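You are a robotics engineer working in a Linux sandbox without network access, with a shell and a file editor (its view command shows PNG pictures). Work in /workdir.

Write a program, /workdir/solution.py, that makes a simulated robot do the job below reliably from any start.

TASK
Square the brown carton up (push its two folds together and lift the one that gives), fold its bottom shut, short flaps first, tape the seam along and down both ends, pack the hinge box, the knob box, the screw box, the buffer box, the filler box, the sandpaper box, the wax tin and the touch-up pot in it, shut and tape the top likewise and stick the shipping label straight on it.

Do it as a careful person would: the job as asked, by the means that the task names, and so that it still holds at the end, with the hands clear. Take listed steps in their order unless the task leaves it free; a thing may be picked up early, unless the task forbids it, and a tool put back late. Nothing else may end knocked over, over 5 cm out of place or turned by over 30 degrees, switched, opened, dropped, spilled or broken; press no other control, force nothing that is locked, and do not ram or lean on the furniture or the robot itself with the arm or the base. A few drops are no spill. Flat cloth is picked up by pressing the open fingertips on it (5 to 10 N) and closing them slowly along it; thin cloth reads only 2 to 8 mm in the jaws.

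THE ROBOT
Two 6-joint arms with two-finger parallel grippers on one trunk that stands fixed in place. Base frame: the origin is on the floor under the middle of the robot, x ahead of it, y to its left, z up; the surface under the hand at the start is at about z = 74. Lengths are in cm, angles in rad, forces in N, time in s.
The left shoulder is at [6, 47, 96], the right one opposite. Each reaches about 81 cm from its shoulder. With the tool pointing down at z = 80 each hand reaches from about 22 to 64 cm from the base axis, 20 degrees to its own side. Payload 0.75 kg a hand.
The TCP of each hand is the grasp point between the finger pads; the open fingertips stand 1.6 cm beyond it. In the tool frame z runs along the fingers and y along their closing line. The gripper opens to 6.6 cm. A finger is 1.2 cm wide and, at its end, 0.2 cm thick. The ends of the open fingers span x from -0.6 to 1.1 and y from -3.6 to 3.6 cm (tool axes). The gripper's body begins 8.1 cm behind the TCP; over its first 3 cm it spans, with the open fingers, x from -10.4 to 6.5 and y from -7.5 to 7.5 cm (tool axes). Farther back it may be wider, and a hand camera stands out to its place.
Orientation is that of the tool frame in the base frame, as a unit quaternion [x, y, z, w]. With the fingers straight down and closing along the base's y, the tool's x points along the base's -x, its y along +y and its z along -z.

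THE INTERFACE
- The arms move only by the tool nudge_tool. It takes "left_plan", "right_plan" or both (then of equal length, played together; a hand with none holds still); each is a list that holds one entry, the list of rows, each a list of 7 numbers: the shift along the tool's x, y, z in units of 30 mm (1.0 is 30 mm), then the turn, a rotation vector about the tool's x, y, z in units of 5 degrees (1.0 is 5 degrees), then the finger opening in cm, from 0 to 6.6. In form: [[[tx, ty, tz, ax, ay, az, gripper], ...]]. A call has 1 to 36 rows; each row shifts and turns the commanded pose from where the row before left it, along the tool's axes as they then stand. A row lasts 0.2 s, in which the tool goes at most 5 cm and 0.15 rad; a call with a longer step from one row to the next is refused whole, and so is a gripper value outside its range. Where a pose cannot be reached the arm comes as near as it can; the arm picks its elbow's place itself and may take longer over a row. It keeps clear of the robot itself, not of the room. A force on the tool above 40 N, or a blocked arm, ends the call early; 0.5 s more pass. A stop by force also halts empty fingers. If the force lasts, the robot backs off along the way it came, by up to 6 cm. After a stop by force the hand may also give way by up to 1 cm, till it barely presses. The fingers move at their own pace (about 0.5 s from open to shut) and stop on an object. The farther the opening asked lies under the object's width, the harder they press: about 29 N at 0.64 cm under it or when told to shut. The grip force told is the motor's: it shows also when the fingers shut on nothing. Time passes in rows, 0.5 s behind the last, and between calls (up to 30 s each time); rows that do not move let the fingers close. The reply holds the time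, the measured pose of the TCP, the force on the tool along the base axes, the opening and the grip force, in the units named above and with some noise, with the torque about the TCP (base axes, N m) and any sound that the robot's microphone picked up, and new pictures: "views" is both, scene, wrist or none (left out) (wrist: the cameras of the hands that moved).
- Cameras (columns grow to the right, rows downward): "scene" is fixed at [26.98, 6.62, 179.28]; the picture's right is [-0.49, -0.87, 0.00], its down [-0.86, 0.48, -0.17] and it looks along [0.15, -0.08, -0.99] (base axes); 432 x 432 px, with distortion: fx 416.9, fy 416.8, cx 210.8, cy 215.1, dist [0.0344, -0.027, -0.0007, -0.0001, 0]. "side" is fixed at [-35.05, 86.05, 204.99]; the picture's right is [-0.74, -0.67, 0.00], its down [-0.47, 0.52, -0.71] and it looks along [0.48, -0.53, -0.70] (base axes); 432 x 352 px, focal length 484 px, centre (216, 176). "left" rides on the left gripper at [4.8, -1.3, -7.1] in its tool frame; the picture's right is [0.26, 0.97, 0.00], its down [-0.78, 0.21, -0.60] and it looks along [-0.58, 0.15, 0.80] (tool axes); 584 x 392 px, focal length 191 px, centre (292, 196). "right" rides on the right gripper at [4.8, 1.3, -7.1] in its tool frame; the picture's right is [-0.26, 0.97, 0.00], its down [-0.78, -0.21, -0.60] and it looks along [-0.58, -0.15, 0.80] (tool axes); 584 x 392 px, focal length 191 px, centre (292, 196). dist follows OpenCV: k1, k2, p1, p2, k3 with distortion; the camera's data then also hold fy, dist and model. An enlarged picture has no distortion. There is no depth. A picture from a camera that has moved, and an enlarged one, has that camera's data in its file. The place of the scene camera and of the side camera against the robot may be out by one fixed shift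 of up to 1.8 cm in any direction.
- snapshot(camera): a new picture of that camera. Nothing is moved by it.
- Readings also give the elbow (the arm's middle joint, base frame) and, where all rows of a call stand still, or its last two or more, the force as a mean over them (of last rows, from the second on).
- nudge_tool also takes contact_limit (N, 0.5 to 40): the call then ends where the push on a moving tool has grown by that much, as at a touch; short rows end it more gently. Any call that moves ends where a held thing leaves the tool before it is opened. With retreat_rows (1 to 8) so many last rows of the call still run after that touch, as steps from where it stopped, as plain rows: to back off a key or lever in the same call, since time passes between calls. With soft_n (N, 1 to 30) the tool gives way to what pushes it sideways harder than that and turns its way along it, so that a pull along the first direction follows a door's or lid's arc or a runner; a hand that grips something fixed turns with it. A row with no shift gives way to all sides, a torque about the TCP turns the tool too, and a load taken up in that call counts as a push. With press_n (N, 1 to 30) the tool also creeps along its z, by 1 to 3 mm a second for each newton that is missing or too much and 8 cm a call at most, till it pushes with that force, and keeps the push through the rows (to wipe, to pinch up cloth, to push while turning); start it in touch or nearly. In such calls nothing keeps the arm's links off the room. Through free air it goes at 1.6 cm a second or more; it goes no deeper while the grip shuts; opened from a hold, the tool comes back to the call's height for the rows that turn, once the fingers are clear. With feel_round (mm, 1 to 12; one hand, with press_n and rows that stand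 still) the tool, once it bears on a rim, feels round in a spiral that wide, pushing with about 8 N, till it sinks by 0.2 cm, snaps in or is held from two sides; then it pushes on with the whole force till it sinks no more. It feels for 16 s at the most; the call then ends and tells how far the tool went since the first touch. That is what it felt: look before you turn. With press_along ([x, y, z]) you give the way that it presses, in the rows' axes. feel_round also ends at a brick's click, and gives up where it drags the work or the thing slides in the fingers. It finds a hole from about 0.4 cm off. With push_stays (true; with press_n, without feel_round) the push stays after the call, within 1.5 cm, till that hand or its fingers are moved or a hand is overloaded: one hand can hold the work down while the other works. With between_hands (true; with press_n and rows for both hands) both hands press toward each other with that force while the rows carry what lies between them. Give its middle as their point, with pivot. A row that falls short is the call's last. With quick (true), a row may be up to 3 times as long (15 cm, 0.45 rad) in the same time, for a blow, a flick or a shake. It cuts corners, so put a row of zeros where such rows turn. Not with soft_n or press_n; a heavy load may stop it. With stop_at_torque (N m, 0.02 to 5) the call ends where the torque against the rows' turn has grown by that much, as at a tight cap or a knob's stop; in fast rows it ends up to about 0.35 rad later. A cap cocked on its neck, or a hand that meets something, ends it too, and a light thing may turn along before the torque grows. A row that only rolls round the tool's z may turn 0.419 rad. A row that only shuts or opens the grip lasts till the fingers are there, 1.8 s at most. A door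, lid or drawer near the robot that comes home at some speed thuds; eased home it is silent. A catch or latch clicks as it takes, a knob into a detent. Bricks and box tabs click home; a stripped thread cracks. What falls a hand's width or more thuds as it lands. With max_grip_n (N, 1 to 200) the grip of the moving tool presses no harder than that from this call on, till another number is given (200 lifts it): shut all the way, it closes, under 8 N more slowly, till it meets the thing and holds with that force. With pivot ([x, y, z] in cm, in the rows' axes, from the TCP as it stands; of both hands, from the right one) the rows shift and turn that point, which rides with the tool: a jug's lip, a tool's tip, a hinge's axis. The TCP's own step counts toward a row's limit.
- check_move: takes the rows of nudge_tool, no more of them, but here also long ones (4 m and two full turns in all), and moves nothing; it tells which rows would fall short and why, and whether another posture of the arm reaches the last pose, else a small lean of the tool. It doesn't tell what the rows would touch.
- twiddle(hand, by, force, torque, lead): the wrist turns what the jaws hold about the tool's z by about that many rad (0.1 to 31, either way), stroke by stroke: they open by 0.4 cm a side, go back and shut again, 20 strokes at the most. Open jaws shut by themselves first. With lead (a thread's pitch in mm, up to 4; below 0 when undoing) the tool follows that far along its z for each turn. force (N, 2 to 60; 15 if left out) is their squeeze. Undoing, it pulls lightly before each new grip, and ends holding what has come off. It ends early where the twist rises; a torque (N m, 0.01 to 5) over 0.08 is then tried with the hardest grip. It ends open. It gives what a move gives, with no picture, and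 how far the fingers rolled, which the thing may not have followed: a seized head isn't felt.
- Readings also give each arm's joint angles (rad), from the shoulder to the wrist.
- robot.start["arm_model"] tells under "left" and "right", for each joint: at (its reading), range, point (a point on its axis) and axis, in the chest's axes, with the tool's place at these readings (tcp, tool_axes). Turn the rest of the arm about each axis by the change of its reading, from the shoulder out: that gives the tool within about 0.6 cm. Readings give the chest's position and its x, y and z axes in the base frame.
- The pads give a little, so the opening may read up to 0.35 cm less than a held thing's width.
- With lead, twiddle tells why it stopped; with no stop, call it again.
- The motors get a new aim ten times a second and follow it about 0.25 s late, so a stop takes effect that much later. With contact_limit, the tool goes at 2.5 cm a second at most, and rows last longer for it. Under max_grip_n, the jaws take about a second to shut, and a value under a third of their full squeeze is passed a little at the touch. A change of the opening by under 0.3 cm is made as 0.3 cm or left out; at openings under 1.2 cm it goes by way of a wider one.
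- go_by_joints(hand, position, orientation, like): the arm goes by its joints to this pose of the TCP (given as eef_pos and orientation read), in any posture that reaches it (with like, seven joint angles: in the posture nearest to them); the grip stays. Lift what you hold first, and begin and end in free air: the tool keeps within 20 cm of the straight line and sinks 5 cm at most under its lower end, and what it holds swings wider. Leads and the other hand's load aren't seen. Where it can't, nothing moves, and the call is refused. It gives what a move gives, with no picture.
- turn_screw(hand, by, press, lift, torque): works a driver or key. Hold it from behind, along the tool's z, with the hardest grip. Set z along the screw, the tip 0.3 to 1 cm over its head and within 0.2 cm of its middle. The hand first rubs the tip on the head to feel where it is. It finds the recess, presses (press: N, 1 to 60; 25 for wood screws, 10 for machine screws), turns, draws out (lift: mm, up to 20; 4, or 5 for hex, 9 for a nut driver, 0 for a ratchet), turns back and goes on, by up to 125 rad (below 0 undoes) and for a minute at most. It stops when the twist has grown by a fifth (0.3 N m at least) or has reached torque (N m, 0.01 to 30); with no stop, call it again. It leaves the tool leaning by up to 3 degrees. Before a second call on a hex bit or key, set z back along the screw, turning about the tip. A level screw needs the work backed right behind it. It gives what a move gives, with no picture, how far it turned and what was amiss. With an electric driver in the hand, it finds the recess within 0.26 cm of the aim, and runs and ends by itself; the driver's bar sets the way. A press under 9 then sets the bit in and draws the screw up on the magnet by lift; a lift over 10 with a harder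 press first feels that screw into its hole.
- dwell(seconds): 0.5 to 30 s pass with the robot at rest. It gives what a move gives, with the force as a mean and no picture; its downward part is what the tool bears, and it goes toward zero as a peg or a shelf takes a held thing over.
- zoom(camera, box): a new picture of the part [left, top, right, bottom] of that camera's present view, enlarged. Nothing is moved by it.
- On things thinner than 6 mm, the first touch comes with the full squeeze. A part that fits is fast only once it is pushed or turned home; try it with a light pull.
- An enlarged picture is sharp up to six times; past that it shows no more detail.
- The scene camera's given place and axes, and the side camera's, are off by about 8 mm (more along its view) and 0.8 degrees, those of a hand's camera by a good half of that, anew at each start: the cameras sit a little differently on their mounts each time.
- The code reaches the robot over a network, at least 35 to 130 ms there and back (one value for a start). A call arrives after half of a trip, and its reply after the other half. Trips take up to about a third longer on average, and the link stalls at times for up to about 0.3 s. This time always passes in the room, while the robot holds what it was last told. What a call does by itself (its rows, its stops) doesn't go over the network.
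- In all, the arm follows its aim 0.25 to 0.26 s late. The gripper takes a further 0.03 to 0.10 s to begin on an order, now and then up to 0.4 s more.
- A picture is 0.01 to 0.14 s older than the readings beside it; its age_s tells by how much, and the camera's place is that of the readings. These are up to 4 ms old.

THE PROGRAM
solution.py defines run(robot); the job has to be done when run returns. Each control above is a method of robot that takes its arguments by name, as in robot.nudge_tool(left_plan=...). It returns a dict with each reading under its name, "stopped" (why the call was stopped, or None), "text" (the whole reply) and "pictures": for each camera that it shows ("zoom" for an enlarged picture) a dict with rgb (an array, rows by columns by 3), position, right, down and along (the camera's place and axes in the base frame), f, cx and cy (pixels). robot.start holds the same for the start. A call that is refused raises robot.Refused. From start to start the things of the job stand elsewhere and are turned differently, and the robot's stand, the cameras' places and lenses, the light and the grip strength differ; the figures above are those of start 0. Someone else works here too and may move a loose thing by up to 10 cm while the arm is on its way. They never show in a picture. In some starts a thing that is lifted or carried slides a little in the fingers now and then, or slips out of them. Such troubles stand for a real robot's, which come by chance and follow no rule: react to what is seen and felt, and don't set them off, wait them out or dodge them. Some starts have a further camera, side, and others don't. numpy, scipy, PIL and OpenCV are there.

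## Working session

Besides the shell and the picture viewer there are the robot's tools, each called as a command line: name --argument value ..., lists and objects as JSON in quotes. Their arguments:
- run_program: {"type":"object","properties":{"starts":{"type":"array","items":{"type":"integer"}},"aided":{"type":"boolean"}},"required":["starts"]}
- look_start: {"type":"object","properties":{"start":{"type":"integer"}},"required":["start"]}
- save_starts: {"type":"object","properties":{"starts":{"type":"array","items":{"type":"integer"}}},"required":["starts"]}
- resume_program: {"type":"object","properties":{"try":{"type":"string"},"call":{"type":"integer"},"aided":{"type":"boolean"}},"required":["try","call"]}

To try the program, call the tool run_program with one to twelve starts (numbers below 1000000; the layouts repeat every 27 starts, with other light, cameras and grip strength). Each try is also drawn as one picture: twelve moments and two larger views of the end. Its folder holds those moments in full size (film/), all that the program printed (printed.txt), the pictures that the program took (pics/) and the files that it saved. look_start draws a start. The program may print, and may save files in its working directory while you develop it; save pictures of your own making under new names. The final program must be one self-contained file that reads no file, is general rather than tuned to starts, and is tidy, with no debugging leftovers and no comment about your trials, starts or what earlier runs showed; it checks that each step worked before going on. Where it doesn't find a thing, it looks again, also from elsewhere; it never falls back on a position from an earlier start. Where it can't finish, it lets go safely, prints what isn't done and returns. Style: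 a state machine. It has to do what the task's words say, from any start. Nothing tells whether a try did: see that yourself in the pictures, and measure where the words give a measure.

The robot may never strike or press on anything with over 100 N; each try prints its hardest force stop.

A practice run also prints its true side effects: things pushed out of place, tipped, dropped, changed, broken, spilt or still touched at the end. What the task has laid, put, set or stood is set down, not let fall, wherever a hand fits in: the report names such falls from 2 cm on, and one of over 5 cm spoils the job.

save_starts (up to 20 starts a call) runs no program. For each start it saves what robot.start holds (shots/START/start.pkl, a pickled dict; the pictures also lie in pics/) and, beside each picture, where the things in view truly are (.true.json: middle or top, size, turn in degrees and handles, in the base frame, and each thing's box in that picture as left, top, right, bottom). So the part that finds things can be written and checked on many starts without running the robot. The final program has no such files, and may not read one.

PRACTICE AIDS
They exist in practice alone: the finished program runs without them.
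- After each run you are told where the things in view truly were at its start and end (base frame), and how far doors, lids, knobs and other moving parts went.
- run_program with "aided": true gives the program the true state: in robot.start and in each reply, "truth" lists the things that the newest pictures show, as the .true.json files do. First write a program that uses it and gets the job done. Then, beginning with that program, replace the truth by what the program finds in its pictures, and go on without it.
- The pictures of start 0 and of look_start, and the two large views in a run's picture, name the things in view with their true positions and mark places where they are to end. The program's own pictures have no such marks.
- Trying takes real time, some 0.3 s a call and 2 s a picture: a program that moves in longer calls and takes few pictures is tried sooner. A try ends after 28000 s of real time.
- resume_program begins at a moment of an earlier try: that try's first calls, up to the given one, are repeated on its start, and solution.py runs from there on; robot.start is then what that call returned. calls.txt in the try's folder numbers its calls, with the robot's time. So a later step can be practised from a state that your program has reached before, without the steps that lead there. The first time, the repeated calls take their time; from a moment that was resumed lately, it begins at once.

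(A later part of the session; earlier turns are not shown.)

```bash
cd /workdir; wc -l src/*.py; cat src/a_base.py
```

```text
   393 src/a_base.py
   144 src/b_shapes.py
   428 src/c_vision.py
   539 src/d_plan.py
   229 src/dev.py
   870 src/e_job.py
    38 src/kin.py
    31 src/x0.py
  2672 total
"""Square up, tape, pack, seal and label the brown carton. Lengths in cm, base frame."""
import re
from collections import Counter, namedtuple
from functools import lru_cache
from itertools import product

import cv2
import numpy as np
from scipy import ndimage
from scipy.spatial import cKDTree
from scipy.spatial.transform import Rotation

LEFT, RIGHT = "left", "right"
SIDE = {LEFT: -1, RIGHT: 1}
TABLE = 74.0
TIP = 1.6
OPEN = 6.6


class Trouble(Exception):
    """A step that could not be done or did not work."""


class NoWay(Trouble):
    """A pose that the arm cannot get to."""


# ---------------------------------------------------------------- geometry

def vec(*values):
    return np.array(values, float)


EX, EY, EZ = np.eye(3)


def unit(v):
    return np.asarray(v, float) / np.linalg.norm(v)


def turn(axis, degrees):
    return cv2.Rodrigues(unit(axis) * np.radians(degrees))[0]


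def rx(degrees):
    c, s = np.cos(np.radians(degrees)), np.sin(np.radians(degrees))
    return np.array([[1, 0, 0], [0, c, -s], [0, s, c]])


def ry(degrees):
    c, s = np.cos(np.radians(degrees)), np.sin(np.radians(degrees))
    return np.array([[c, 0, s], [0, 1, 0], [-s, 0, c]])


def rz(degrees):
    c, s = np.cos(np.radians(degrees)), np.sin(np.radians(degrees))
    return np.array([[c, -s, 0], [s, c, 0], [0, 0, 1]])


def sind(degrees):
    return np.sin(np.radians(degrees))


def cosd(degrees):
    return np.cos(np.radians(degrees))


def heading(v):
    return np.degrees(np.arctan2(v[1], v[0]))


def wrap(degrees, period=360):
    return (degrees + period / 2) % period - period / 2


def ramp(value, start, end):
    return np.clip((value - start) / (end - start), 0, 1)


def rotvec(R):
    return Rotation.from_matrix(R).as_rotvec()


def from_rotvec(v):
    return cv2.Rodrigues(np.array(v, float))[0]


def axes(z, x):
    """The rotation with this z axis whose x axis is nearest to x."""
    z = unit(z)
    x = unit(np.asarray(x, float) - z * np.dot(x, z))
    return np.c_[x, np.cross(z, x), z]


DOWN = axes(-EZ, -EX)


class Pose:
    def __init__(self, p=(0, 0, 0), R=np.eye(3)):
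        self.p, self.R = np.array(p, float), np.array(R, float)

    def __matmul__(self, other):
        if isinstance(other, Pose):
            return Pose(self.p + self.R @ other.p, self.R @ other.R)
        return np.asarray(other, float) @ self.R.T + self.p

    def __add__(self, shift):
        return Pose(self.p + shift, self.R)

    def inv(self):
        return Pose(-self.R.T @ self.p, self.R.T)

    def ahead(self, cm):
        return self + self.R[:, 2] * cm

    def toward(self, other, part):
        return Pose(self.p + (other.p - self.p) * part, self.R @ from_rotvec(rotvec(self.R.T @ other.R) * part))

    def gap(self, other):
        """Distance in cm and angle in degrees to the other pose."""
        cosine = np.clip((np.trace(self.R.T @ other.R) - 1) / 2, -1, 1)
        return np.linalg.norm(self.p - other.p), np.degrees(np.arccos(cosine))


def tip_at(point, R):
    """The tool pose that has its fingertips at the point."""
    return Pose(point, R).ahead(-TIP)


def on_table(x, y, yaw):
    return Pose((x, y, TABLE), rz(yaw))


# ---------------------------------------------------------------- kinematics (joint angles in degrees)

UPPER_ARM = vec(6, 0, 30)
FOREARM, HAND = 30.0, 20.0
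JOINT_LOW = vec(-175, -104, 2, -175, -105, -175)
JOINT_HIGH = vec(109, 70, 178, 175, 126, 175)
FLANGE = np.array([[0, 0, 1], [0, 1, 0], [-1, 0, 0.0]])


def shoulder(hand):
    return vec(6, -47 * SIDE[hand], 96)


def chain(hand, q):
    """Elbow, wrist and tool pose at these joint angles."""
    s = SIDE[hand]
    upper = rz(s * q[0]) @ ry(q[1])
    fore = upper @ ry(q[2] - 90)
    elbow = shoulder(hand) + upper @ UPPER_ARM
    wrist = elbow + fore[:, 0] * FOREARM
    last = fore @ rx(s * q[3]) @ ry(q[4]) @ rx(s * q[5])
    return elbow, wrist, Pose(wrist + last[:, 0] * HAND, last @ FLANGE)


def forward(hand, q):
    return chain(hand, q)[2]


def postures(hand, pose):
    """Both wrist postures for a tool pose, and how many cm of stretch the arm has to spare."""
    s = SIDE[hand]
    w = pose.p - pose.R[:, 2] * HAND - shoulder(hand)
    d, upper = np.linalg.norm(w), np.linalg.norm(UPPER_ARM)
    bend = np.arctan2(UPPER_ARM[0], UPPER_ARM[2])
    lift = np.arccos(np.clip((upper ** 2 + d * d - FOREARM ** 2) / (2 * upper * d), -1, 1))
    fold = np.arccos(np.clip((d * d - upper ** 2 - FOREARM ** 2) / (2 * upper * FOREARM), -1, 1))
    arm = np.degrees([s * np.arctan2(w[1], w[0]), np.arctan2(np.hypot(w[0], w[1]), w[2]) - lift - bend, fold + bend])
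    M = (rz(s * arm[0]) @ ry(arm[1] + arm[2] - 90)).T @ pose.R @ FLANGE.T
    found = [np.r_[arm, np.degrees([s * np.arctan2(f * M[1, 0], -f * M[2, 0]), f * np.arccos(np.clip(M[0, 0], -1, 1)),
                                    s * np.arctan2(f * M[0, 1], f * M[0, 2])])] for f in (1, -1)]
    return found, upper + FOREARM - d


def inverse(hand, pose, near):
    """The joint angles for a tool pose that continue from `near`."""
    found = [near + wrap(q - near) for q in postures(hand, pose)[0]]
    return min(found, key=lambda q: np.abs(q - near).sum())


def slack(q):
    """Degrees left to the nearest joint limit, the stretched elbow counting as one."""
    return min((q - JOINT_LOW).min(), (JOINT_HIGH - q).min(), q[2] - 28)


def sag_and_friction(hand, q):
    """By how many degrees gravity pulls the joints off their command and friction holds them back."""
    elbow, wrist, tool = chain(hand, q)
    outward = rz(SIDE[hand] * q[0])[:, 0]
    load = (0.5 * elbow + 0.6 * wrist + 0.3 * tool.p - 1.4 * shoulder(hand)) @ outward / 50
    return vec(0, 1.16 * load - 0.4, 0, 0, 0.1, 0), vec(0.15, 0.33 + 0.79 * abs(load), 0.55, 0.3, 0.3, 0.3)


# ---------------------------------------------------------------- motion

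class Arm:
    """One arm: its calibration, where it is and what it has been told."""

    def __init__(self, hand, reading):
        self.hand = hand
        self.offsets = np.zeros(6)
        self.play = np.zeros(6)
        self.mount = Pose()
        self.load = None
        self.gain = np.ones(3)
        self.way = np.zeros(6)
        self.bias = np.zeros(6)
        self.traits = np.tile(vec(0, 1), (6, 1))
        self.doubt = np.tile(np.diag([0.2, 0.3]) ** 2, (6, 1, 1))
        self.read(reading)
        self.grip = min(OPEN, self.opening)
        self.command = self.reported
        self.aim = self.joints.copy()

    def read(self, reading):
        name = self.hand + "_"
        self.joints = np.degrees(np.array(reading[name + "joint angles"])[[0, 1, 3, 4, 5, 6]])
        self.reported = Pose(reading[name + "eef_pos"], Rotation.from_quat(reading[name + "orientation"]).as_matrix())
        self.opening = reading[name + "opening"]
        self.force = np.array(reading[name + "force"])

    @property
    def q(self):
        return self.joints + self.offsets

    @property
    def pose(self):
        """Where the tool truly is."""
        return forward(self.hand, self.q)

    @property
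    def goal(self):
        """Where the tool was last sent."""
        return forward(self.hand, self.aim + self.offsets)

    @property
    def tip(self):
        return self.pose.ahead(TIP).p

    def lag(self, q):
        """How far the joints rest from their command, given the way they last moved."""
        sag, friction = sag_and_friction(self.hand, q)
        return sag + self.traits[:, 0] - self.way * friction * self.traits[:, 1]

    def learn(self):
        """After a move through free air: refines each joint's sag and friction."""
        friction = sag_and_friction(self.hand, self.joints)[1]
        for j, miss in enumerate(self.joints - self.aim + self.bias):
            if abs(self.way[j]) == 1 and abs(miss) < 1.3:
                row = vec(1, -self.way[j] * friction[j])
                gain = self.doubt[j] @ row / (row @ self.doubt[j] @ row + 0.25 ** 2)
                self.traits[j] += gain * miss
                self.doubt[j] += np.diag([0.04, 0.02]) ** 2 - np.outer(gain, row @ self.doubt[j])

    def resting_command(self):
        """The command under which the arm would rest where it is."""
        return forward(self.hand, self.joints - self.lag(self.joints))

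    def commands(self, path):
        """Tool commands that lead the joints along a path of true joint angles, in spite of friction."""
        poses = []
        for q in path:
            q = q - self.offsets
            self.way = np.clip(self.way + (q - self.aim) / 0.15, -1, 1)
            self.bias *= np.exp(-np.abs(q - self.aim).max() / 25)
            self.aim = q
            poses.append(forward(self.hand, q - self.lag(q) - self.bias))
        return poses


class Motion:
    """Moves one or both hands along paths of true tool poses."""

    def __init__(self, robot):
        self.robot = robot
        self.reply = robot.start
        self.heard = Counter()
        self.arms = {hand: Arm(hand, robot.start) for hand in SIDE}

    def take(self, reply):
        self.reply = reply
        self.heard.update(re.findall(r"\w+", " ".join(re.findall(r"heard:(.*)", reply["text"]))))
        for arm in self.arms.values():
            arm.read(reply)
        return reply

    def play(self, commands, **options):
        """Sends tool commands row by row; returns why the robot stopped, or None."""
        rows = {hand: [] for hand in commands}
        ends = {hand: [self.arms[hand].command] for hand in commands}
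        for step in zip(*commands.values()):
            gaps = [ends[hand][-1].gap(pose) for hand, pose in zip(commands, step)]
            parts = int(max(max(cm / 4.8, angle / 8.3) for cm, angle in gaps)) + 1
            for hand, pose in zip(commands, step):
                first = ends[hand][-1]
                for k in range(1, parts + 1):
                    ends[hand].append(first.toward(pose, k / parts))
                    change = ends[hand][-2].inv() @ ends[hand][-1]
                    rows[hand].append([*(change.p / 3), *(np.degrees(rotvec(change.R)) / 5), self.arms[hand].grip])
        count = len(next(iter(rows.values())))
        size = -(-count // -(-count // 36))
        for first in range(0, count, size):
            plans = {hand + "_plan": [np.array(rows[hand][first:first + size]).tolist()] for hand in rows}
            reply = self.take(self.robot.nudge_tool(**plans, **options))
            short = re.search(r".*out of reach.*", reply["text"])
            stopped = reply["stopped"] or short and short.group()
            if stopped:
                self.resume(stopped, {hand: poses[first:first + size + 1] for hand, poses in ends.items()})
                return stopped
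        for hand in commands:
            self.arms[hand].command = ends[hand][-1]
        return None

    def resume(self, why, ends):
        """Finds where the commands stand after a stop."""
        row = re.search(r"row (\d+)", why)
        for hand, poses in ends.items():
            arm = self.arms[hand]
            k = min(int(row.group(1)), len(poses) - 1) if row else 0
            arm.command = arm.reported
            if "out of reach" in why:
                arm.command = arm.resting_command() if hand + " hand out of reach" in self.reply["text"] else poses[k]
            elif row and "row's line" in why:
                way = poses[k].p - poses[k - 1].p
                arm.command = poses[k]
                if np.linalg.norm(way) > 0.02:
                    arm.command = poses[k] + unit(way) * (unit(way) @ (arm.reported.p - poses[k].p))
            arm.aim = arm.joints.copy()

    def trace(self, paths, free=True, **options):
        """Follows paths of true joint angles, one row for each entry; `free` if nothing pushes back."""
        joints = np.stack([np.vstack([self.arms[hand].aim + self.arms[hand].offsets, path])
                           for hand, path in paths.items()])
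        parts = np.ceil(np.abs(np.diff(joints, axis=1)).max(axis=(0, 2)) / 11 + 1e-6).astype(int)
        stopped = self.play({hand: self.arms[hand].commands(
            [q for a, b, n in zip(path, path[1:], parts) for q in np.linspace(a, b, n + 1)[1:]])
            for hand, path in zip(paths, joints)}, **options)
        if free and not stopped:
            for hand in paths:
                self.arms[hand].learn()
        return stopped

    def move(self, speed=3.0, spin=7.0, **options):
        """Goes straight through the tool poses given as left= and right=, at `speed` cm a row."""
        legs = {hand: options.pop(hand) for hand in SIDE if hand in options}
        legs = {hand: [self.arms[hand].goal] + ([way] if isinstance(way, Pose) else list(way))
                for hand, way in legs.items()}
        paths = {hand: [self.arms[hand].aim + self.arms[hand].offsets] for hand in legs}
        for k in range(max(map(len, legs.values())) - 1):
            pairs = {hand: (way[min(k, len(way) - 1)], way[min(k + 1, len(way) - 1)]) for hand, way in legs.items()}
            gaps = [a.gap(b) for a, b in pairs.values()]
            count = max(1, int(np.ceil(max(max(cm / speed, angle / spin) for cm, angle in gaps) - 1e-3)))
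            for hand, (a, b) in pairs.items():
                for i in range(1, count + 1):
                    paths[hand].append(inverse(hand, a.toward(b, i / count), paths[hand][-1]))
        return self.trace({hand: path[1:] for hand, path in paths.items()}, **options)

    def swing(self, **options):
        """Goes by the joints to the true joint angles given as left= and right=."""
        goals = {hand: options.pop(hand) for hand in SIDE if hand in options}
        starts = {hand: self.arms[hand].aim + self.arms[hand].offsets for hand in goals}
        count = max(int(np.max(np.abs(goals[hand] - starts[hand]) / vec(4, 4, 5, 7, 7, 8))) + 1 for hand in goals)
        return self.trace({hand: np.linspace(starts[hand], goals[hand], count + 1)[1:] for hand in goals}, **options)

    def settle(self, *hands, within=0.25, tries=3):
        """In free air: takes out what is left between each tool and its goal."""
        for _ in range(tries):
            commands = {}
            for hand in hands:
                arm = self.arms[hand]
                cm, angle = arm.pose.gap(arm.goal)
                error = arm.joints - arm.aim
                if cm > 1.5 or angle > 3:
                    arm.command = arm.resting_command()
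                    arm.bias = np.zeros(6)
                elif cm > within or angle > 5 * within:
                    arm.bias = np.clip(arm.bias + 0.8 * error, -2, 2)
                else:
                    continue
                arm.way = np.where(np.abs(error) > 0.3, -0.8 * np.sign(error), arm.way)
                commands[hand] = arm.commands([arm.aim + arm.offsets] * 2)
            if not commands:
                return
            self.play(commands)

    def jaws(self, rows=3, **options):
        """Sets the finger openings given as left= and right=."""
        hands = [hand for hand in SIDE if hand in options]
        for hand in hands:
            self.arms[hand].grip = options.pop(hand)
        return self.play({hand: [self.arms[hand].command] * rows for hand in hands}, **options)
```

```bash
cd /workdir; cat src/e_job.py | head -520
```

```text
# ---------------------------------------------------------------- hands and eyes

FOUND = 0.35


class Worker:
    """Knows what stands where, looks again when needed, and moves the arms clear of it all."""

    def __init__(self, robot):
        self.robot, self.motion = robot, Motion(robot)
        self.arms = self.motion.arms
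        self.blank, self.gun, self.label, self.items = Blank(), Gun(), Label(), make_items()
        self.on_bench = [self.blank, self.gun, self.label, *self.items.values()]
        self.fixed, self.packed = [STAND, MAST], {}
        self.carton = self.clutter = None

    def obstacles(self, *without):
        things = [thing for thing in (*self.on_bench, self.carton) if thing is not None and thing not in without]
        blocks = self.fixed + [block for thing in things for block in thing.blocks()]
        if self.carton not in without:
            blocks += [Block.around(name, self.carton.foot @ pose, self.items[name].shapes[0] * vec(0.6, 0.4, 0.7))
                       for name, pose in self.packed.items()]
        return blocks

    def go(self, **options):
        stopped = self.motion.move(**options)
        if stopped:
            raise Trouble(stopped)

    def push(self, speed=1.0, **options):
        self.go(speed=speed, free=False, **options)

    def jaws(self, **openings):
        if self.motion.jaws(rows=4, **openings):
            self.motion.jaws(rows=3, **openings)

    def travel(self, hand, pose, grip=None, posture=0):
        """Goes to the pose by a free way."""
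        arm, other = self.arms[hand], self.arms[LEFT if hand == RIGHT else RIGHT]
        arm.grip = arm.grip if grip is None else grip
        path = route(arm, postures(hand, pose)[0][posture], self.obstacles() + arm_blocks(other) + [BENCH_TOP])
        stopped = self.motion.trace({hand: path}, free=arm.load is None)
        if stopped:
            raise (NoWay if "out of reach" in stopped else Trouble)(stopped)

    def park(self, *hands):
        for hand in hands:
            if self.arms[hand].goal.gap(PARKED[hand])[0] > 1:
                self.travel(hand, PARKED[hand], OPEN)

    def draw_back(self, hand):
        """Takes the hand out of a tight place by the freest short way."""
        arm, obstacles = self.arms[hand], self.obstacles() + [BENCH_TOP]

        def room(pose):
            q = inverse(hand, pose, arm.q)
            return clearance(arm_points(hand, q, arm.grip, arm.load), obstacles) + min(slack(q), (q[2] - 45) / 4, 0)

        for _ in range(3):
            here = arm.pose
            if room(here) < 2.5:
                ways = [here.ahead(-back) + up * EZ + inward * unit(shoulder(hand) - here.p)
                        for back, up, inward in ((0, 6, 0), (3, 4, 0), (5, 1, 0), (0, 5, 2.5))]
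                self.motion.move(**{hand: max(ways, key=lambda pose: room(pose) + room(here.toward(pose, 0.5)))}, speed=1.5, free=False)

    def see(self, *hands):
        """New views of these hands' cameras; follows up loose things that have left their places."""
        views = [View(self.arms[hand], self.robot.snapshot(camera=hand)["pictures"][hand]) for hand in hands]
        for thing in self.on_bench:
            middle = thing.pose @ (thing.mark + patch(-1, 1, -1, 1))
            if any((view.colour_at(middle) == BENCH).mean() > 0.7 for view in views):
                self.search(thing, views, thing.pose.p)
        return views

    def look_at(self, hand, target, eyes):
        other = self.arms[LEFT if hand == RIGHT else RIGHT]
        merit, pose = vantage(self.arms[hand], target, eyes, self.obstacles() + arm_blocks(other) + [BENCH_TOP])
        if merit < 0:
            return []
        try:
            self.travel(hand, pose, OPEN)
        except NoWay:
            return []
        return self.see(hand)

    def search(self, thing, views, near=None):
        others = [other for other in self.on_bench if other.pose and other not in (thing, self.blank) and thing is not self.blank]
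        pose, match = find_thing(views, thing, others, near)
        if match > FOUND:
            thing.pose = pose
        return match > FOUND

    def follow(self, thing, views):
        """Measures the thing anew in these views; tells whether they show it near its place."""
        pose, match = refit(views, thing)
        if match > FOUND + 0.1 and pose.gap(thing.pose)[0] < 2.5:
            thing.pose = pose
            return True
        return self.search(thing, views, thing.pose.p)

    def locate(self, thing, views=()):
        """Finds the thing: in these views, else from above its last place, else all over the bench."""
        views = list(views)
        if views and self.follow(thing, views):
            return
        free = [hand for hand in SIDE if self.arms[hand].load is None]
        target = thing.pose @ thing.mark
        for hand in sorted(free, key=lambda hand: np.linalg.norm(shoulder(hand) - target)):
            views += self.look_at(hand, target, eyes_above(hand, target, 32))
            self.park(hand)
            if self.follow(thing, views):
                return
        for hand, x, y in product(free, (35, 55), (35, 10, -15)):
            target = vec(x, -y * SIDE[hand], TABLE)
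            views += self.look_at(hand, target, eyes_above(hand, target, 34))
            if y == -15:
                self.park(hand)
        if not self.search(thing, views):
            raise Trouble(f"the {thing.name} is nowhere to be seen")

    def view_carton(self, hands, leans):
        target = self.carton.points().mean(axis=0)
        views = []
        for hand, lean in product(hands, leans):
            home = heading(shoulder(hand) - target)
            views += self.look_at(hand, target, [target + rz(home + aside) @ ry(lean) @ EZ * distance
                                                 for aside in (-25, 0, 25) for distance in (34, 38)])
        return views

    def measure_carton(self, *guesses, hands=tuple(SIDE), loose=(12, 12, 12, 12)):
        """Looks at the carton, which should be about like one of the guesses."""
        self.carton = guesses[0]
        views = self.view_carton(hands, (28, 52))
        found, match = fit_carton(views, guesses, loose)
        if match < 0.68:
            views += self.view_carton(hands, (40, 65))
            found, match = fit_carton(views, [near for guess in guesses for near in guess.around()], loose)
        if match < 0.58:
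            raise Trouble("the carton does not look as it should")
        self.carton = found
        return views

    def holds(self, hand, least, most):
        return least < self.arms[hand].opening < most


class Taping:
    """Leads the gun's roller over the carton and presses the tape on centimetre by centimetre. It leaves the roll
    audibly, a length of 2 cm at a time, and only where the roller presses on the seam."""

    def __init__(self, worker, hanging):
        self.worker, self.top, self.hanging, self.heard = worker, worker.carton.top, hanging, worker.motion.heard
        self.skew = plan_skew(self.top, hanging)
        self.aside, self.deeper, self.trim = 0.0, 0.0, 0.4 * EZ
        self.lengths, self.silent, self.broken = 0, 2, False

    def tool(self, point, lean):
        return gun_at(self.top, point + self.aside * EX + self.trim, lean, self.skew) @ self.hanging

    def lead(self, *way, speed=1.4):
        """Moves the roller through steps of point and lean."""
        self.heard.clear()
        self.worker.push(right=[self.tool(vec(*point), lean) for point, lean in way], speed=speed, spin=5)

    def correct(self, point, share):
        """Trims the commands by this share of what the roller is off the point."""
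        roller = self.top.inv() @ self.worker.arms[RIGHT].pose @ self.hanging.inv() @ ROLLER
        self.trim = np.clip(self.trim + share * (point + self.aside * EX - roller), -2.2, 2.2)

    def press(self, stretch, cm):
        """Presses the roller on so far along the stretch; tells whether a length came off the roll."""
        part = cm / np.linalg.norm(stretch.last - stretch.first)
        point, lean = stretch.first + (stretch.last - stretch.first) * part, np.interp(part, np.linspace(0, 1, len(stretch.leans)), stretch.leans)
        eased, pressed = point + 0.3 * stretch.normal, point - stretch.normal * stretch.depth * (1 + self.deeper)
        self.lead((eased, lean), (eased, lean), (pressed, lean), speed=1.5)
        self.correct(point, 0.5 * (stretch.normal == 0))
        if self.heard["snap"]:
            self.broken |= 1 < self.lengths < FAR_END.lengths
            self.lengths *= self.lengths > 1
        self.lengths += bool(self.heard["rip"])
        self.silent = 0 if self.heard["rip"] else self.silent + 1
        return self.silent == 0

    def seek(self, stretch, cm):
        """Presses harder and to both sides till the tape sticks."""
        aside, deeper = self.aside, self.deeper
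        for shift, more in ((0, 0.4), (1.1, 0.3), (-1.1, 0.3), (0, 0.75), (2, 0.4), (-2, 0.4)):
            self.aside, self.deeper = aside + shift, max(deeper, more)
            if self.press(stretch, cm):
                return True
        self.aside, self.deeper, self.silent = aside, deeper, 0
        return False

    def lay(self, stretch, halfway=None):
        """Tapes the stretch; goes back where a length is overdue."""
        length, cm, self.deeper = round(np.linalg.norm(stretch.last - stretch.first)), 0, 0
        self.lead((stretch.first + 1.2 * stretch.normal, stretch.leans[0]))
        self.correct(stretch.first + 1.2 * stretch.normal, 0.7)
        while cm <= length:
            if halfway and cm > length / 2:
                halfway = halfway()
            if not self.press(stretch, cm) and self.silent > 2:
                back = max(cm - 1, 0)
                cm = back if self.seek(stretch, back) else cm
            cm += 1
        if self.lengths < stretch.lengths and self.silent:
            self.seek(stretch, length + 0.4)

    def tear_off(self):
        """Tips the blade onto the tape; tells whether it is cut."""
        for lean in (50, 43, 36, 29, 22):
            self.lead((FAR_END.last + vec(0, -1.5, 0.4), lean), speed=0.8)
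            if self.heard["snap"] and not self.heard["rip"]:
                return True
        return False


# ---------------------------------------------------------------- the job

STEPS = ("squaring the carton", "shutting the bottom", "taping the bottom", "turning the carton over",
         "packing", "shutting the top", "taping the top", "labelling")


class Job(Worker):
    """The state machine: each state is a method that does one step, checks it and names the next state."""

    def __init__(self, robot):
        super().__init__(robot)
        self.work = self.packing = self.gun_home = self.taken = self.label_style = None
        self.filled, self.moved, self.lost, self.passes = set(), set(), [], Counter()
        self.undone = list(STEPS)

    def step(self, name):
        return name.format("top" if self.carton.stance == UPRIGHT else "bottom")

    def tick(self, name):
        self.undone = [step for step in self.undone if step != self.step(name)]

    def untick(self, name):
        self.undone = [step for step in STEPS if step in self.undone or step == self.step(name)]

    def survey(self):
        """Calibrates the arms by their cameras and finds everything on the bench."""
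        views = []
        for rise, aside in ((0, 0), (4, 10), (8, -10)):
            for poses in SURVEY:
                goals = {hand: postures(hand, Pose(pose.p + rise * EZ, rz(aside * SIDE[hand]) @ pose.R))[0][0]
                         for hand, pose in zip(SIDE, poses)}
                self.motion.swing(**goals, views="wrist")
                views += [View(arm, self.motion.reply["pictures"][hand]) for hand, arm in self.arms.items()]
            calibration = Calibration(views)
            missing = [thing.name for thing in self.on_bench if not self.search(thing, views)]
            if calibration.agreeing > 300 and not missing:
                calibration.lower(np.median([seeming_rise(views, item) for item in self.items.values()]))
                missing = [thing.name for thing in self.on_bench if not self.follow(thing, views)]
                if not missing:
                    break
        else:
            raise Trouble("the cameras do not show " + (", ".join(missing) or "enough"))
        self.clutter = Clutter(views, self.on_bench)
        self.fixed.append(self.clutter)
        self.choose_workplace()
        return "clear"

    def choose_workplace(self):
        """The carton is taped and packed where both arms reach best, as far as the bench's edge allows."""
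        edge = 35 - self.clutter.margin(np.array([(35, -6, TABLE)]))[0]
        ahead = np.clip(edge - 23.5, 0, 3)
        self.work, self.packing = on_table(35.3 + ahead, -9, 56), on_table(33 + ahead, -5, 8)
        self.gun_home = self.gun.pose

    def clear(self):
        """Sets aside the goods that are in the way and slides the flat carton to where there is room to square it."""
        busy = needed_room(self.work, self.packing)
        goods = [item for item in self.items.values() if clearance(busy, item.blocks()) > 0.9]
        plan = plan_squaring(self.blank.pose, 0, self.obstacles(self.blank, *self.items.values()), goods, True)[1]
        self.make_room(plan.room())
        if plan.blank.gap(self.blank.pose)[0] < 1.5:
            return "open_up"
        hand, (first, last) = plan_sliding(self.blank.pose, plan.blank, self.obstacles(self.blank))
        self.park(LEFT if hand == RIGHT else RIGHT)
        self.travel(hand, first + 7 * EZ, 5)
        self.push(**{hand: [first + 2.5 * EZ, first, last, last + 3 * EZ]})
        self.blank.pose = plan.blank
        self.go(**{hand: last + 16 * EZ})
        self.locate(self.blank, self.see(hand))
        return "clear"

    def make_room(self, *more):
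        busy = np.vstack([needed_room(self.work, self.packing), *more])
        for _ in range(10):
            blocking = [item for item in self.items.values() if item in self.on_bench and clearance(busy, item.blocks()) < 0.9]
            if not blocking:
                return
            self.set_aside(blocking, *more)

    def set_aside(self, items, *busy):
        """Moves the one of these items that is best to take to a free place."""
        busy = np.vstack([needed_room(self.work, self.packing), *busy, self.gun_home @ patch(-22, 12, -12, 9),
                          self.label.pose @ patch(-20, 0, -7, 7)])
        if self.blank in self.on_bench:
            busy = np.vstack([busy, self.blank.pose @ patch(-16, 16, FOLD_C - 8, FOLD_A + 4)])
        plans = [(plan_setting_aside(item, busy, self.clutter, self.obstacles(item)), item) for item in items]
        (_, pick, place), item = max(plans, key=lambda plan: plan[0][0])
        if pick is None:
            self.drag(items)
        elif self.pick(item, *pick):
            self.put_down(item, pick.hand, place @ item_grip(item, pick.pitch), place)
            return item

    def drag(self, items):
        """Draws one of these items, which no hand can take where they stand, into the open."""
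        plans = [(*plan_dragging(item, self.obstacles(item)), item) for item in items]
        merit, hand, way, item = max(plans, key=lambda plan: plan[0])
        if merit < 0:
            raise Trouble(f"the {item.name} is out of reach")
        planned = item.pose
        self.park(LEFT if hand == RIGHT else RIGHT)
        self.travel(hand, way[0], 2)
        self.motion.settle(hand)
        self.locate(item, self.see(hand))
        if item.pose.gap(planned)[0] < 1.5 and self.arms[hand].goal.gap(way[0])[0] < 1:
            above, first, last = (pose + (item.pose.p - planned.p) for pose in way)
            self.push(**{hand: [first + 2 * EZ, first, last, last + 2 * EZ]}, speed=0.8)
            item.pose += last.p - first.p
            self.go(**{hand: above + (last.p - first.p)}, speed=2)
            self.locate(item, self.see(hand))

    def pick(self, item, hand, pitch, yaw, lean):
        """Takes the item up; tells False if it is not where the plan had it."""
        arm, grip, planned = self.arms[hand], item_grip(item, pitch, yaw, lean), item.pose
        self.park(LEFT if hand == RIGHT else RIGHT)
        self.travel(hand, item.pose @ grip + HOVER * EZ, wide_for(item, 2.2 + abs(wrap(yaw, 90)) / 20 * (not item.round)))
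        self.motion.settle(hand)
        self.locate(item, self.see(hand))
        if item.round:
            item.pose = Pose(item.pose.p, planned.R)
        cm, degrees = item.pose.gap(planned)
        if cm > 1.5 or degrees > 10 or arm.goal.gap(planned @ grip + HOVER * EZ)[0] > 1:
            return False
        grasp = item.pose @ grip
        self.go(**{hand: [grasp + 4.5 * EZ, grasp]}, speed=1.3)
        self.motion.settle(hand, tries=1)
        self.jaws(**{hand: 0})
        if not self.holds(hand, item.width - 0.9, max(item.width, item.length if item.length < 6 else 0) + 0.6):
            raise Trouble(f"the fingers missed the {item.name}")
        self.on_bench.remove(item)
        self.taken = item, hand, grasp
        arm.load = item_grip(item, pitch).inv() @ item.shapes[0]
        self.push(**{hand: grasp + HOVER * EZ}, speed=1.5)
        return True

    def lower(self, hand, release):
        """Goes down to the release, or till the load stands, as it may have slid in the fingers."""
        self.push(**{hand: release + 3 * EZ}, speed=1.5)
        self.motion.move(**{hand: release}, speed=0.5, free=False, contact_limit=22)

    def let_go(self, item, hand, spare):
        if not self.holds(hand, item.width - 1.2, OPEN):
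            raise Trouble(f"the {item.name} slipped out")
        self.arms[hand].load = self.taken = None
        self.jaws(**{hand: wide_for(item, spare)})

    def put_down(self, item, hand, release, place):
        self.travel(hand, release + HOVER * EZ)
        self.motion.settle(hand)
        self.lower(hand, release + 0.1 * EZ)
        self.let_go(item, hand, 2.2)
        item.pose = place
        self.on_bench.append(item)
        self.push(**{hand: release + HOVER * EZ}, speed=2)
        self.locate(item, self.see(hand))

    def meet_folds(self, plan):
        self.travel(RIGHT, plan.lead_way()[0], 0)
        self.travel(LEFT, plan.stop_way()[0], 0)
        self.motion.settle(LEFT, RIGHT)

    def feel_bench(self, poses):
        """Lowers the fingertips at these poses till the bench holds them back; returns their heights."""
        self.push(**{hand: pose + 2 * EZ for hand, pose in poses.items()}, speed=1.5)
        sinking = dict(poses)
        for depth in (0.1, 0.4, 0.7):
            self.push(**{hand: pose + -depth * EZ for hand, pose in sinking.items()}, speed=0.5)
            sinking = {hand: pose for hand, pose in sinking.items()
                       if self.arms[hand].force[2] + 30 * (self.arms[hand].pose.p - self.arms[hand].goal.p)[2] < 24}
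            if not sinking:
                break
        return {hand: self.arms[hand].tip[2] for hand in poses}

    def open_up(self):
        """Pushes the flat carton's two folds together and lifts the right one, which gives."""
        planned = self.blank.pose
        plan = plan_squaring(planned, 0, self.obstacles(self.blank))[1]
        self.meet_folds(plan)
        self.locate(self.blank, self.see(LEFT, RIGHT))
        if max(self.blank.pose.gap(planned)[0] - 1.5, self.blank.pose.gap(planned)[1] - 4) > 0:
            return "clear"
        plan.blank = self.blank.pose
        beside = {LEFT: plan.stop_way()[1], RIGHT: plan.lead_way()[1]}
        bench = self.feel_bench(beside)
        for lower, higher in ((0, 0), (0, 0.12), (0.1, -0.1), (-0.1, 0.05), (0.15, 0.2)):
            if self.gives(plan, {LEFT: bench[LEFT] + plan.CREASES[LEFT] - lower, RIGHT: bench[RIGHT] + plan.CREASES[RIGHT] + higher}):
                self.on_bench.remove(self.blank)
                return self.bend(plan, 30)
        self.push(**{hand: pose + 7 * EZ for hand, pose in beside.items()}, speed=2)
        raise Trouble("the flat carton does not give")

    def gives(self, plan, heights):
        """Squeezes the folds with the fingertips at these heights and lifts; lets go again unless the folds come closer."""
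        left, right = self.arms.values()
        plan.heights = {hand: height - TABLE for hand, height in heights.items()}
        for out in (1.3, 0.9, 0.6, 0.3, 0):
            self.push(left=plan.stop(0, out), right=plan.lead(0, out))
            for hand, arm in self.arms.items():
                plan.heights[hand] += 0.7 * (heights[hand] - arm.tip[2]) * (out < 1)
        self.push(left=plan.stop(0), right=plan.lead(0), speed=0.5)
        flat, angles = np.linalg.norm(left.tip - right.tip), np.r_[1:9, 9:31:3]
        if flat > FOLD_A - FOLD_C - 1.2 and self.squeeze() > 8:
            self.push(left=list(map(plan.stop, angles)), right=list(map(plan.lead, angles)), speed=1.5)
            if np.linalg.norm(left.tip - right.tip) < flat - 0.8:
                return True
            self.push(left=list(map(plan.stop, angles[::-2])), right=list(map(plan.lead, angles[::-2])), speed=2)
        self.push(left=plan.stop(0, 1.6), right=plan.lead(0, 1.6))
        return False

    def square(self):
        """Pushes the folds of a carton that gapes already further together."""
        angle = 87 - self.carton.shear
        blank = self.carton.foot @ Pose((0, 2 * WIDE * sind(self.carton.shear), 0))
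        plan = plan_squaring(blank, angle, self.obstacles(self.carton, *self.items.values()), self.items.values())[1]
        self.make_room(plan.room())
        self.meet_folds(plan)
        plan.heights[LEFT] += self.feel_bench({LEFT: plan.stop_way()[1]})[LEFT] - TABLE
        self.push(left=plan.stop(angle, 1.3), right=plan.lead_way()[1], speed=1.5)
        self.push(left=plan.stop(angle), right=plan.lead(angle), speed=0.6)
        return self.bend(plan, angle)

    def bend(self, plan, angle):
        """Leads the fold so far past square that the carton stays square."""
        angles = np.linspace(angle, plan.STOPPED, 18)
        self.carton = plan.carton(85, plan.LAST)
        self.push(left=list(map(plan.stop, angles)), right=list(map(plan.lead, angles)), speed=1.5)
        self.push(left=[self.arms[LEFT].goal + plan.blank.R @ way for way in (vec(0, 1, 2), vec(0, 4, 9))], speed=2)
        self.park(LEFT)
        self.push(right=list(map(plan.lead, np.linspace(plan.STOPPED, plan.LAST, 14))), speed=1.5)
        self.robot.dwell(seconds=7)
        plan.bent = True
        self.push(right=[*map(plan.lead, np.linspace(plan.LAST, 84, 12)), plan.lead(84).ahead(-7)], speed=1.5)
        return "assess"

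    def likely_cartons(self):
        """How the carton may lie or stand, given what is done."""
        last = self.carton
        if "taping the bottom" in self.undone and last.stance == LYING:
            return [last.sheared(shear) for shear in (last.shear, 10, 45, 80)]
        if "turning the carton over" in self.undone and "taping the bottom" not in self.undone:
            return [last, Carton(BOTTOM_UP, *last.values[:3], 0, 90, 90, 90, 90), Carton(UPRIGHT, *last.values[:3])]
        standing = [last, *(last.folded(short, short, long, long) for short, long in ((0, 0), (88, 0), (88, 50), (88, 88)))]
        if "shutting the bottom" in self.undone:
            return standing + [Carton(LYING, *last.values[:2], yaw) for yaw in (0, 45)]
        return standing

    def assess(self):
        """Looks how the carton lies or stands and picks the step that comes next."""
        self.measure_carton(*self.likely_cartons())
        carton, angle = self.carton, 90 - self.carton.shear
        if carton.stance == LYING:
            if angle > 68:
                self.tick("squaring the carton")
                return "stand"
            if angle > 13:
                return "square"
            self.blank.pose, self.carton = carton.foot @ Pose((0, 2 * WIDE * cosd(angle), 0)), None
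            self.on_bench.append(self.blank)
            return "clear"
        if carton.stance == BOTTOM_UP and "taping the bottom" not in self.undone:
            return "turn_over"
        if carton.stance == UPRIGHT:
            self.tick("turning the carton over")
            if "packing" in self.undone:
                return "pack"
            if "taping the top" not in self.undone:
                return "take_label" if self.label_style is None else "press_label"
        return self.next_fold()

    def next_fold(self):
        flaps, (cm, degrees) = self.carton.flaps, self.carton.foot.gap(self.work @ Pose(R=rz(-2.5)))
        if max(flaps[2:]) < 25 and (min(flaps[:2]) < 45 or cm > 2.5 or degrees > 5):
            return "fold_short"
        if min(flaps[2:]) < 33:
            return "fold_long"
        self.tick("shutting the {}")
        return "fetch_gun"

    def stand(self):
        """Stands the carton bottom up."""
        self.make_room()
        self.park(RIGHT)
        plan = plan_standing(self.carton, self.work, self.obstacles(self.carton))[1]
        near, grasp = plan.approach()
        self.travel(LEFT, near, 4)
        self.motion.settle(LEFT)
        self.go(left=grasp, speed=1.5)
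        self.jaws(left=0)
        self.carton = plan.goal
        carry = plan.carry()
        self.push(left=carry[0], speed=1.5)
        self.push(left=carry[1:], speed=2, spin=5)
        self.push(left=[plan.goal.top @ plan.held, plan.goal.top @ plan.pinch + -0.2 * EZ])
        self.jaws(left=3)
        self.push(left=self.arms[LEFT].goal.ahead(-6), speed=2)
        self.measure_carton(Carton(BOTTOM_UP, *plan.goal.values[:3], plan.carton.shear))
        return self.next_fold()

    def fold_short(self):
        """Folds both short flaps far in and, holding by them, moves the carton to where it is taped."""
        carton = self.carton
```

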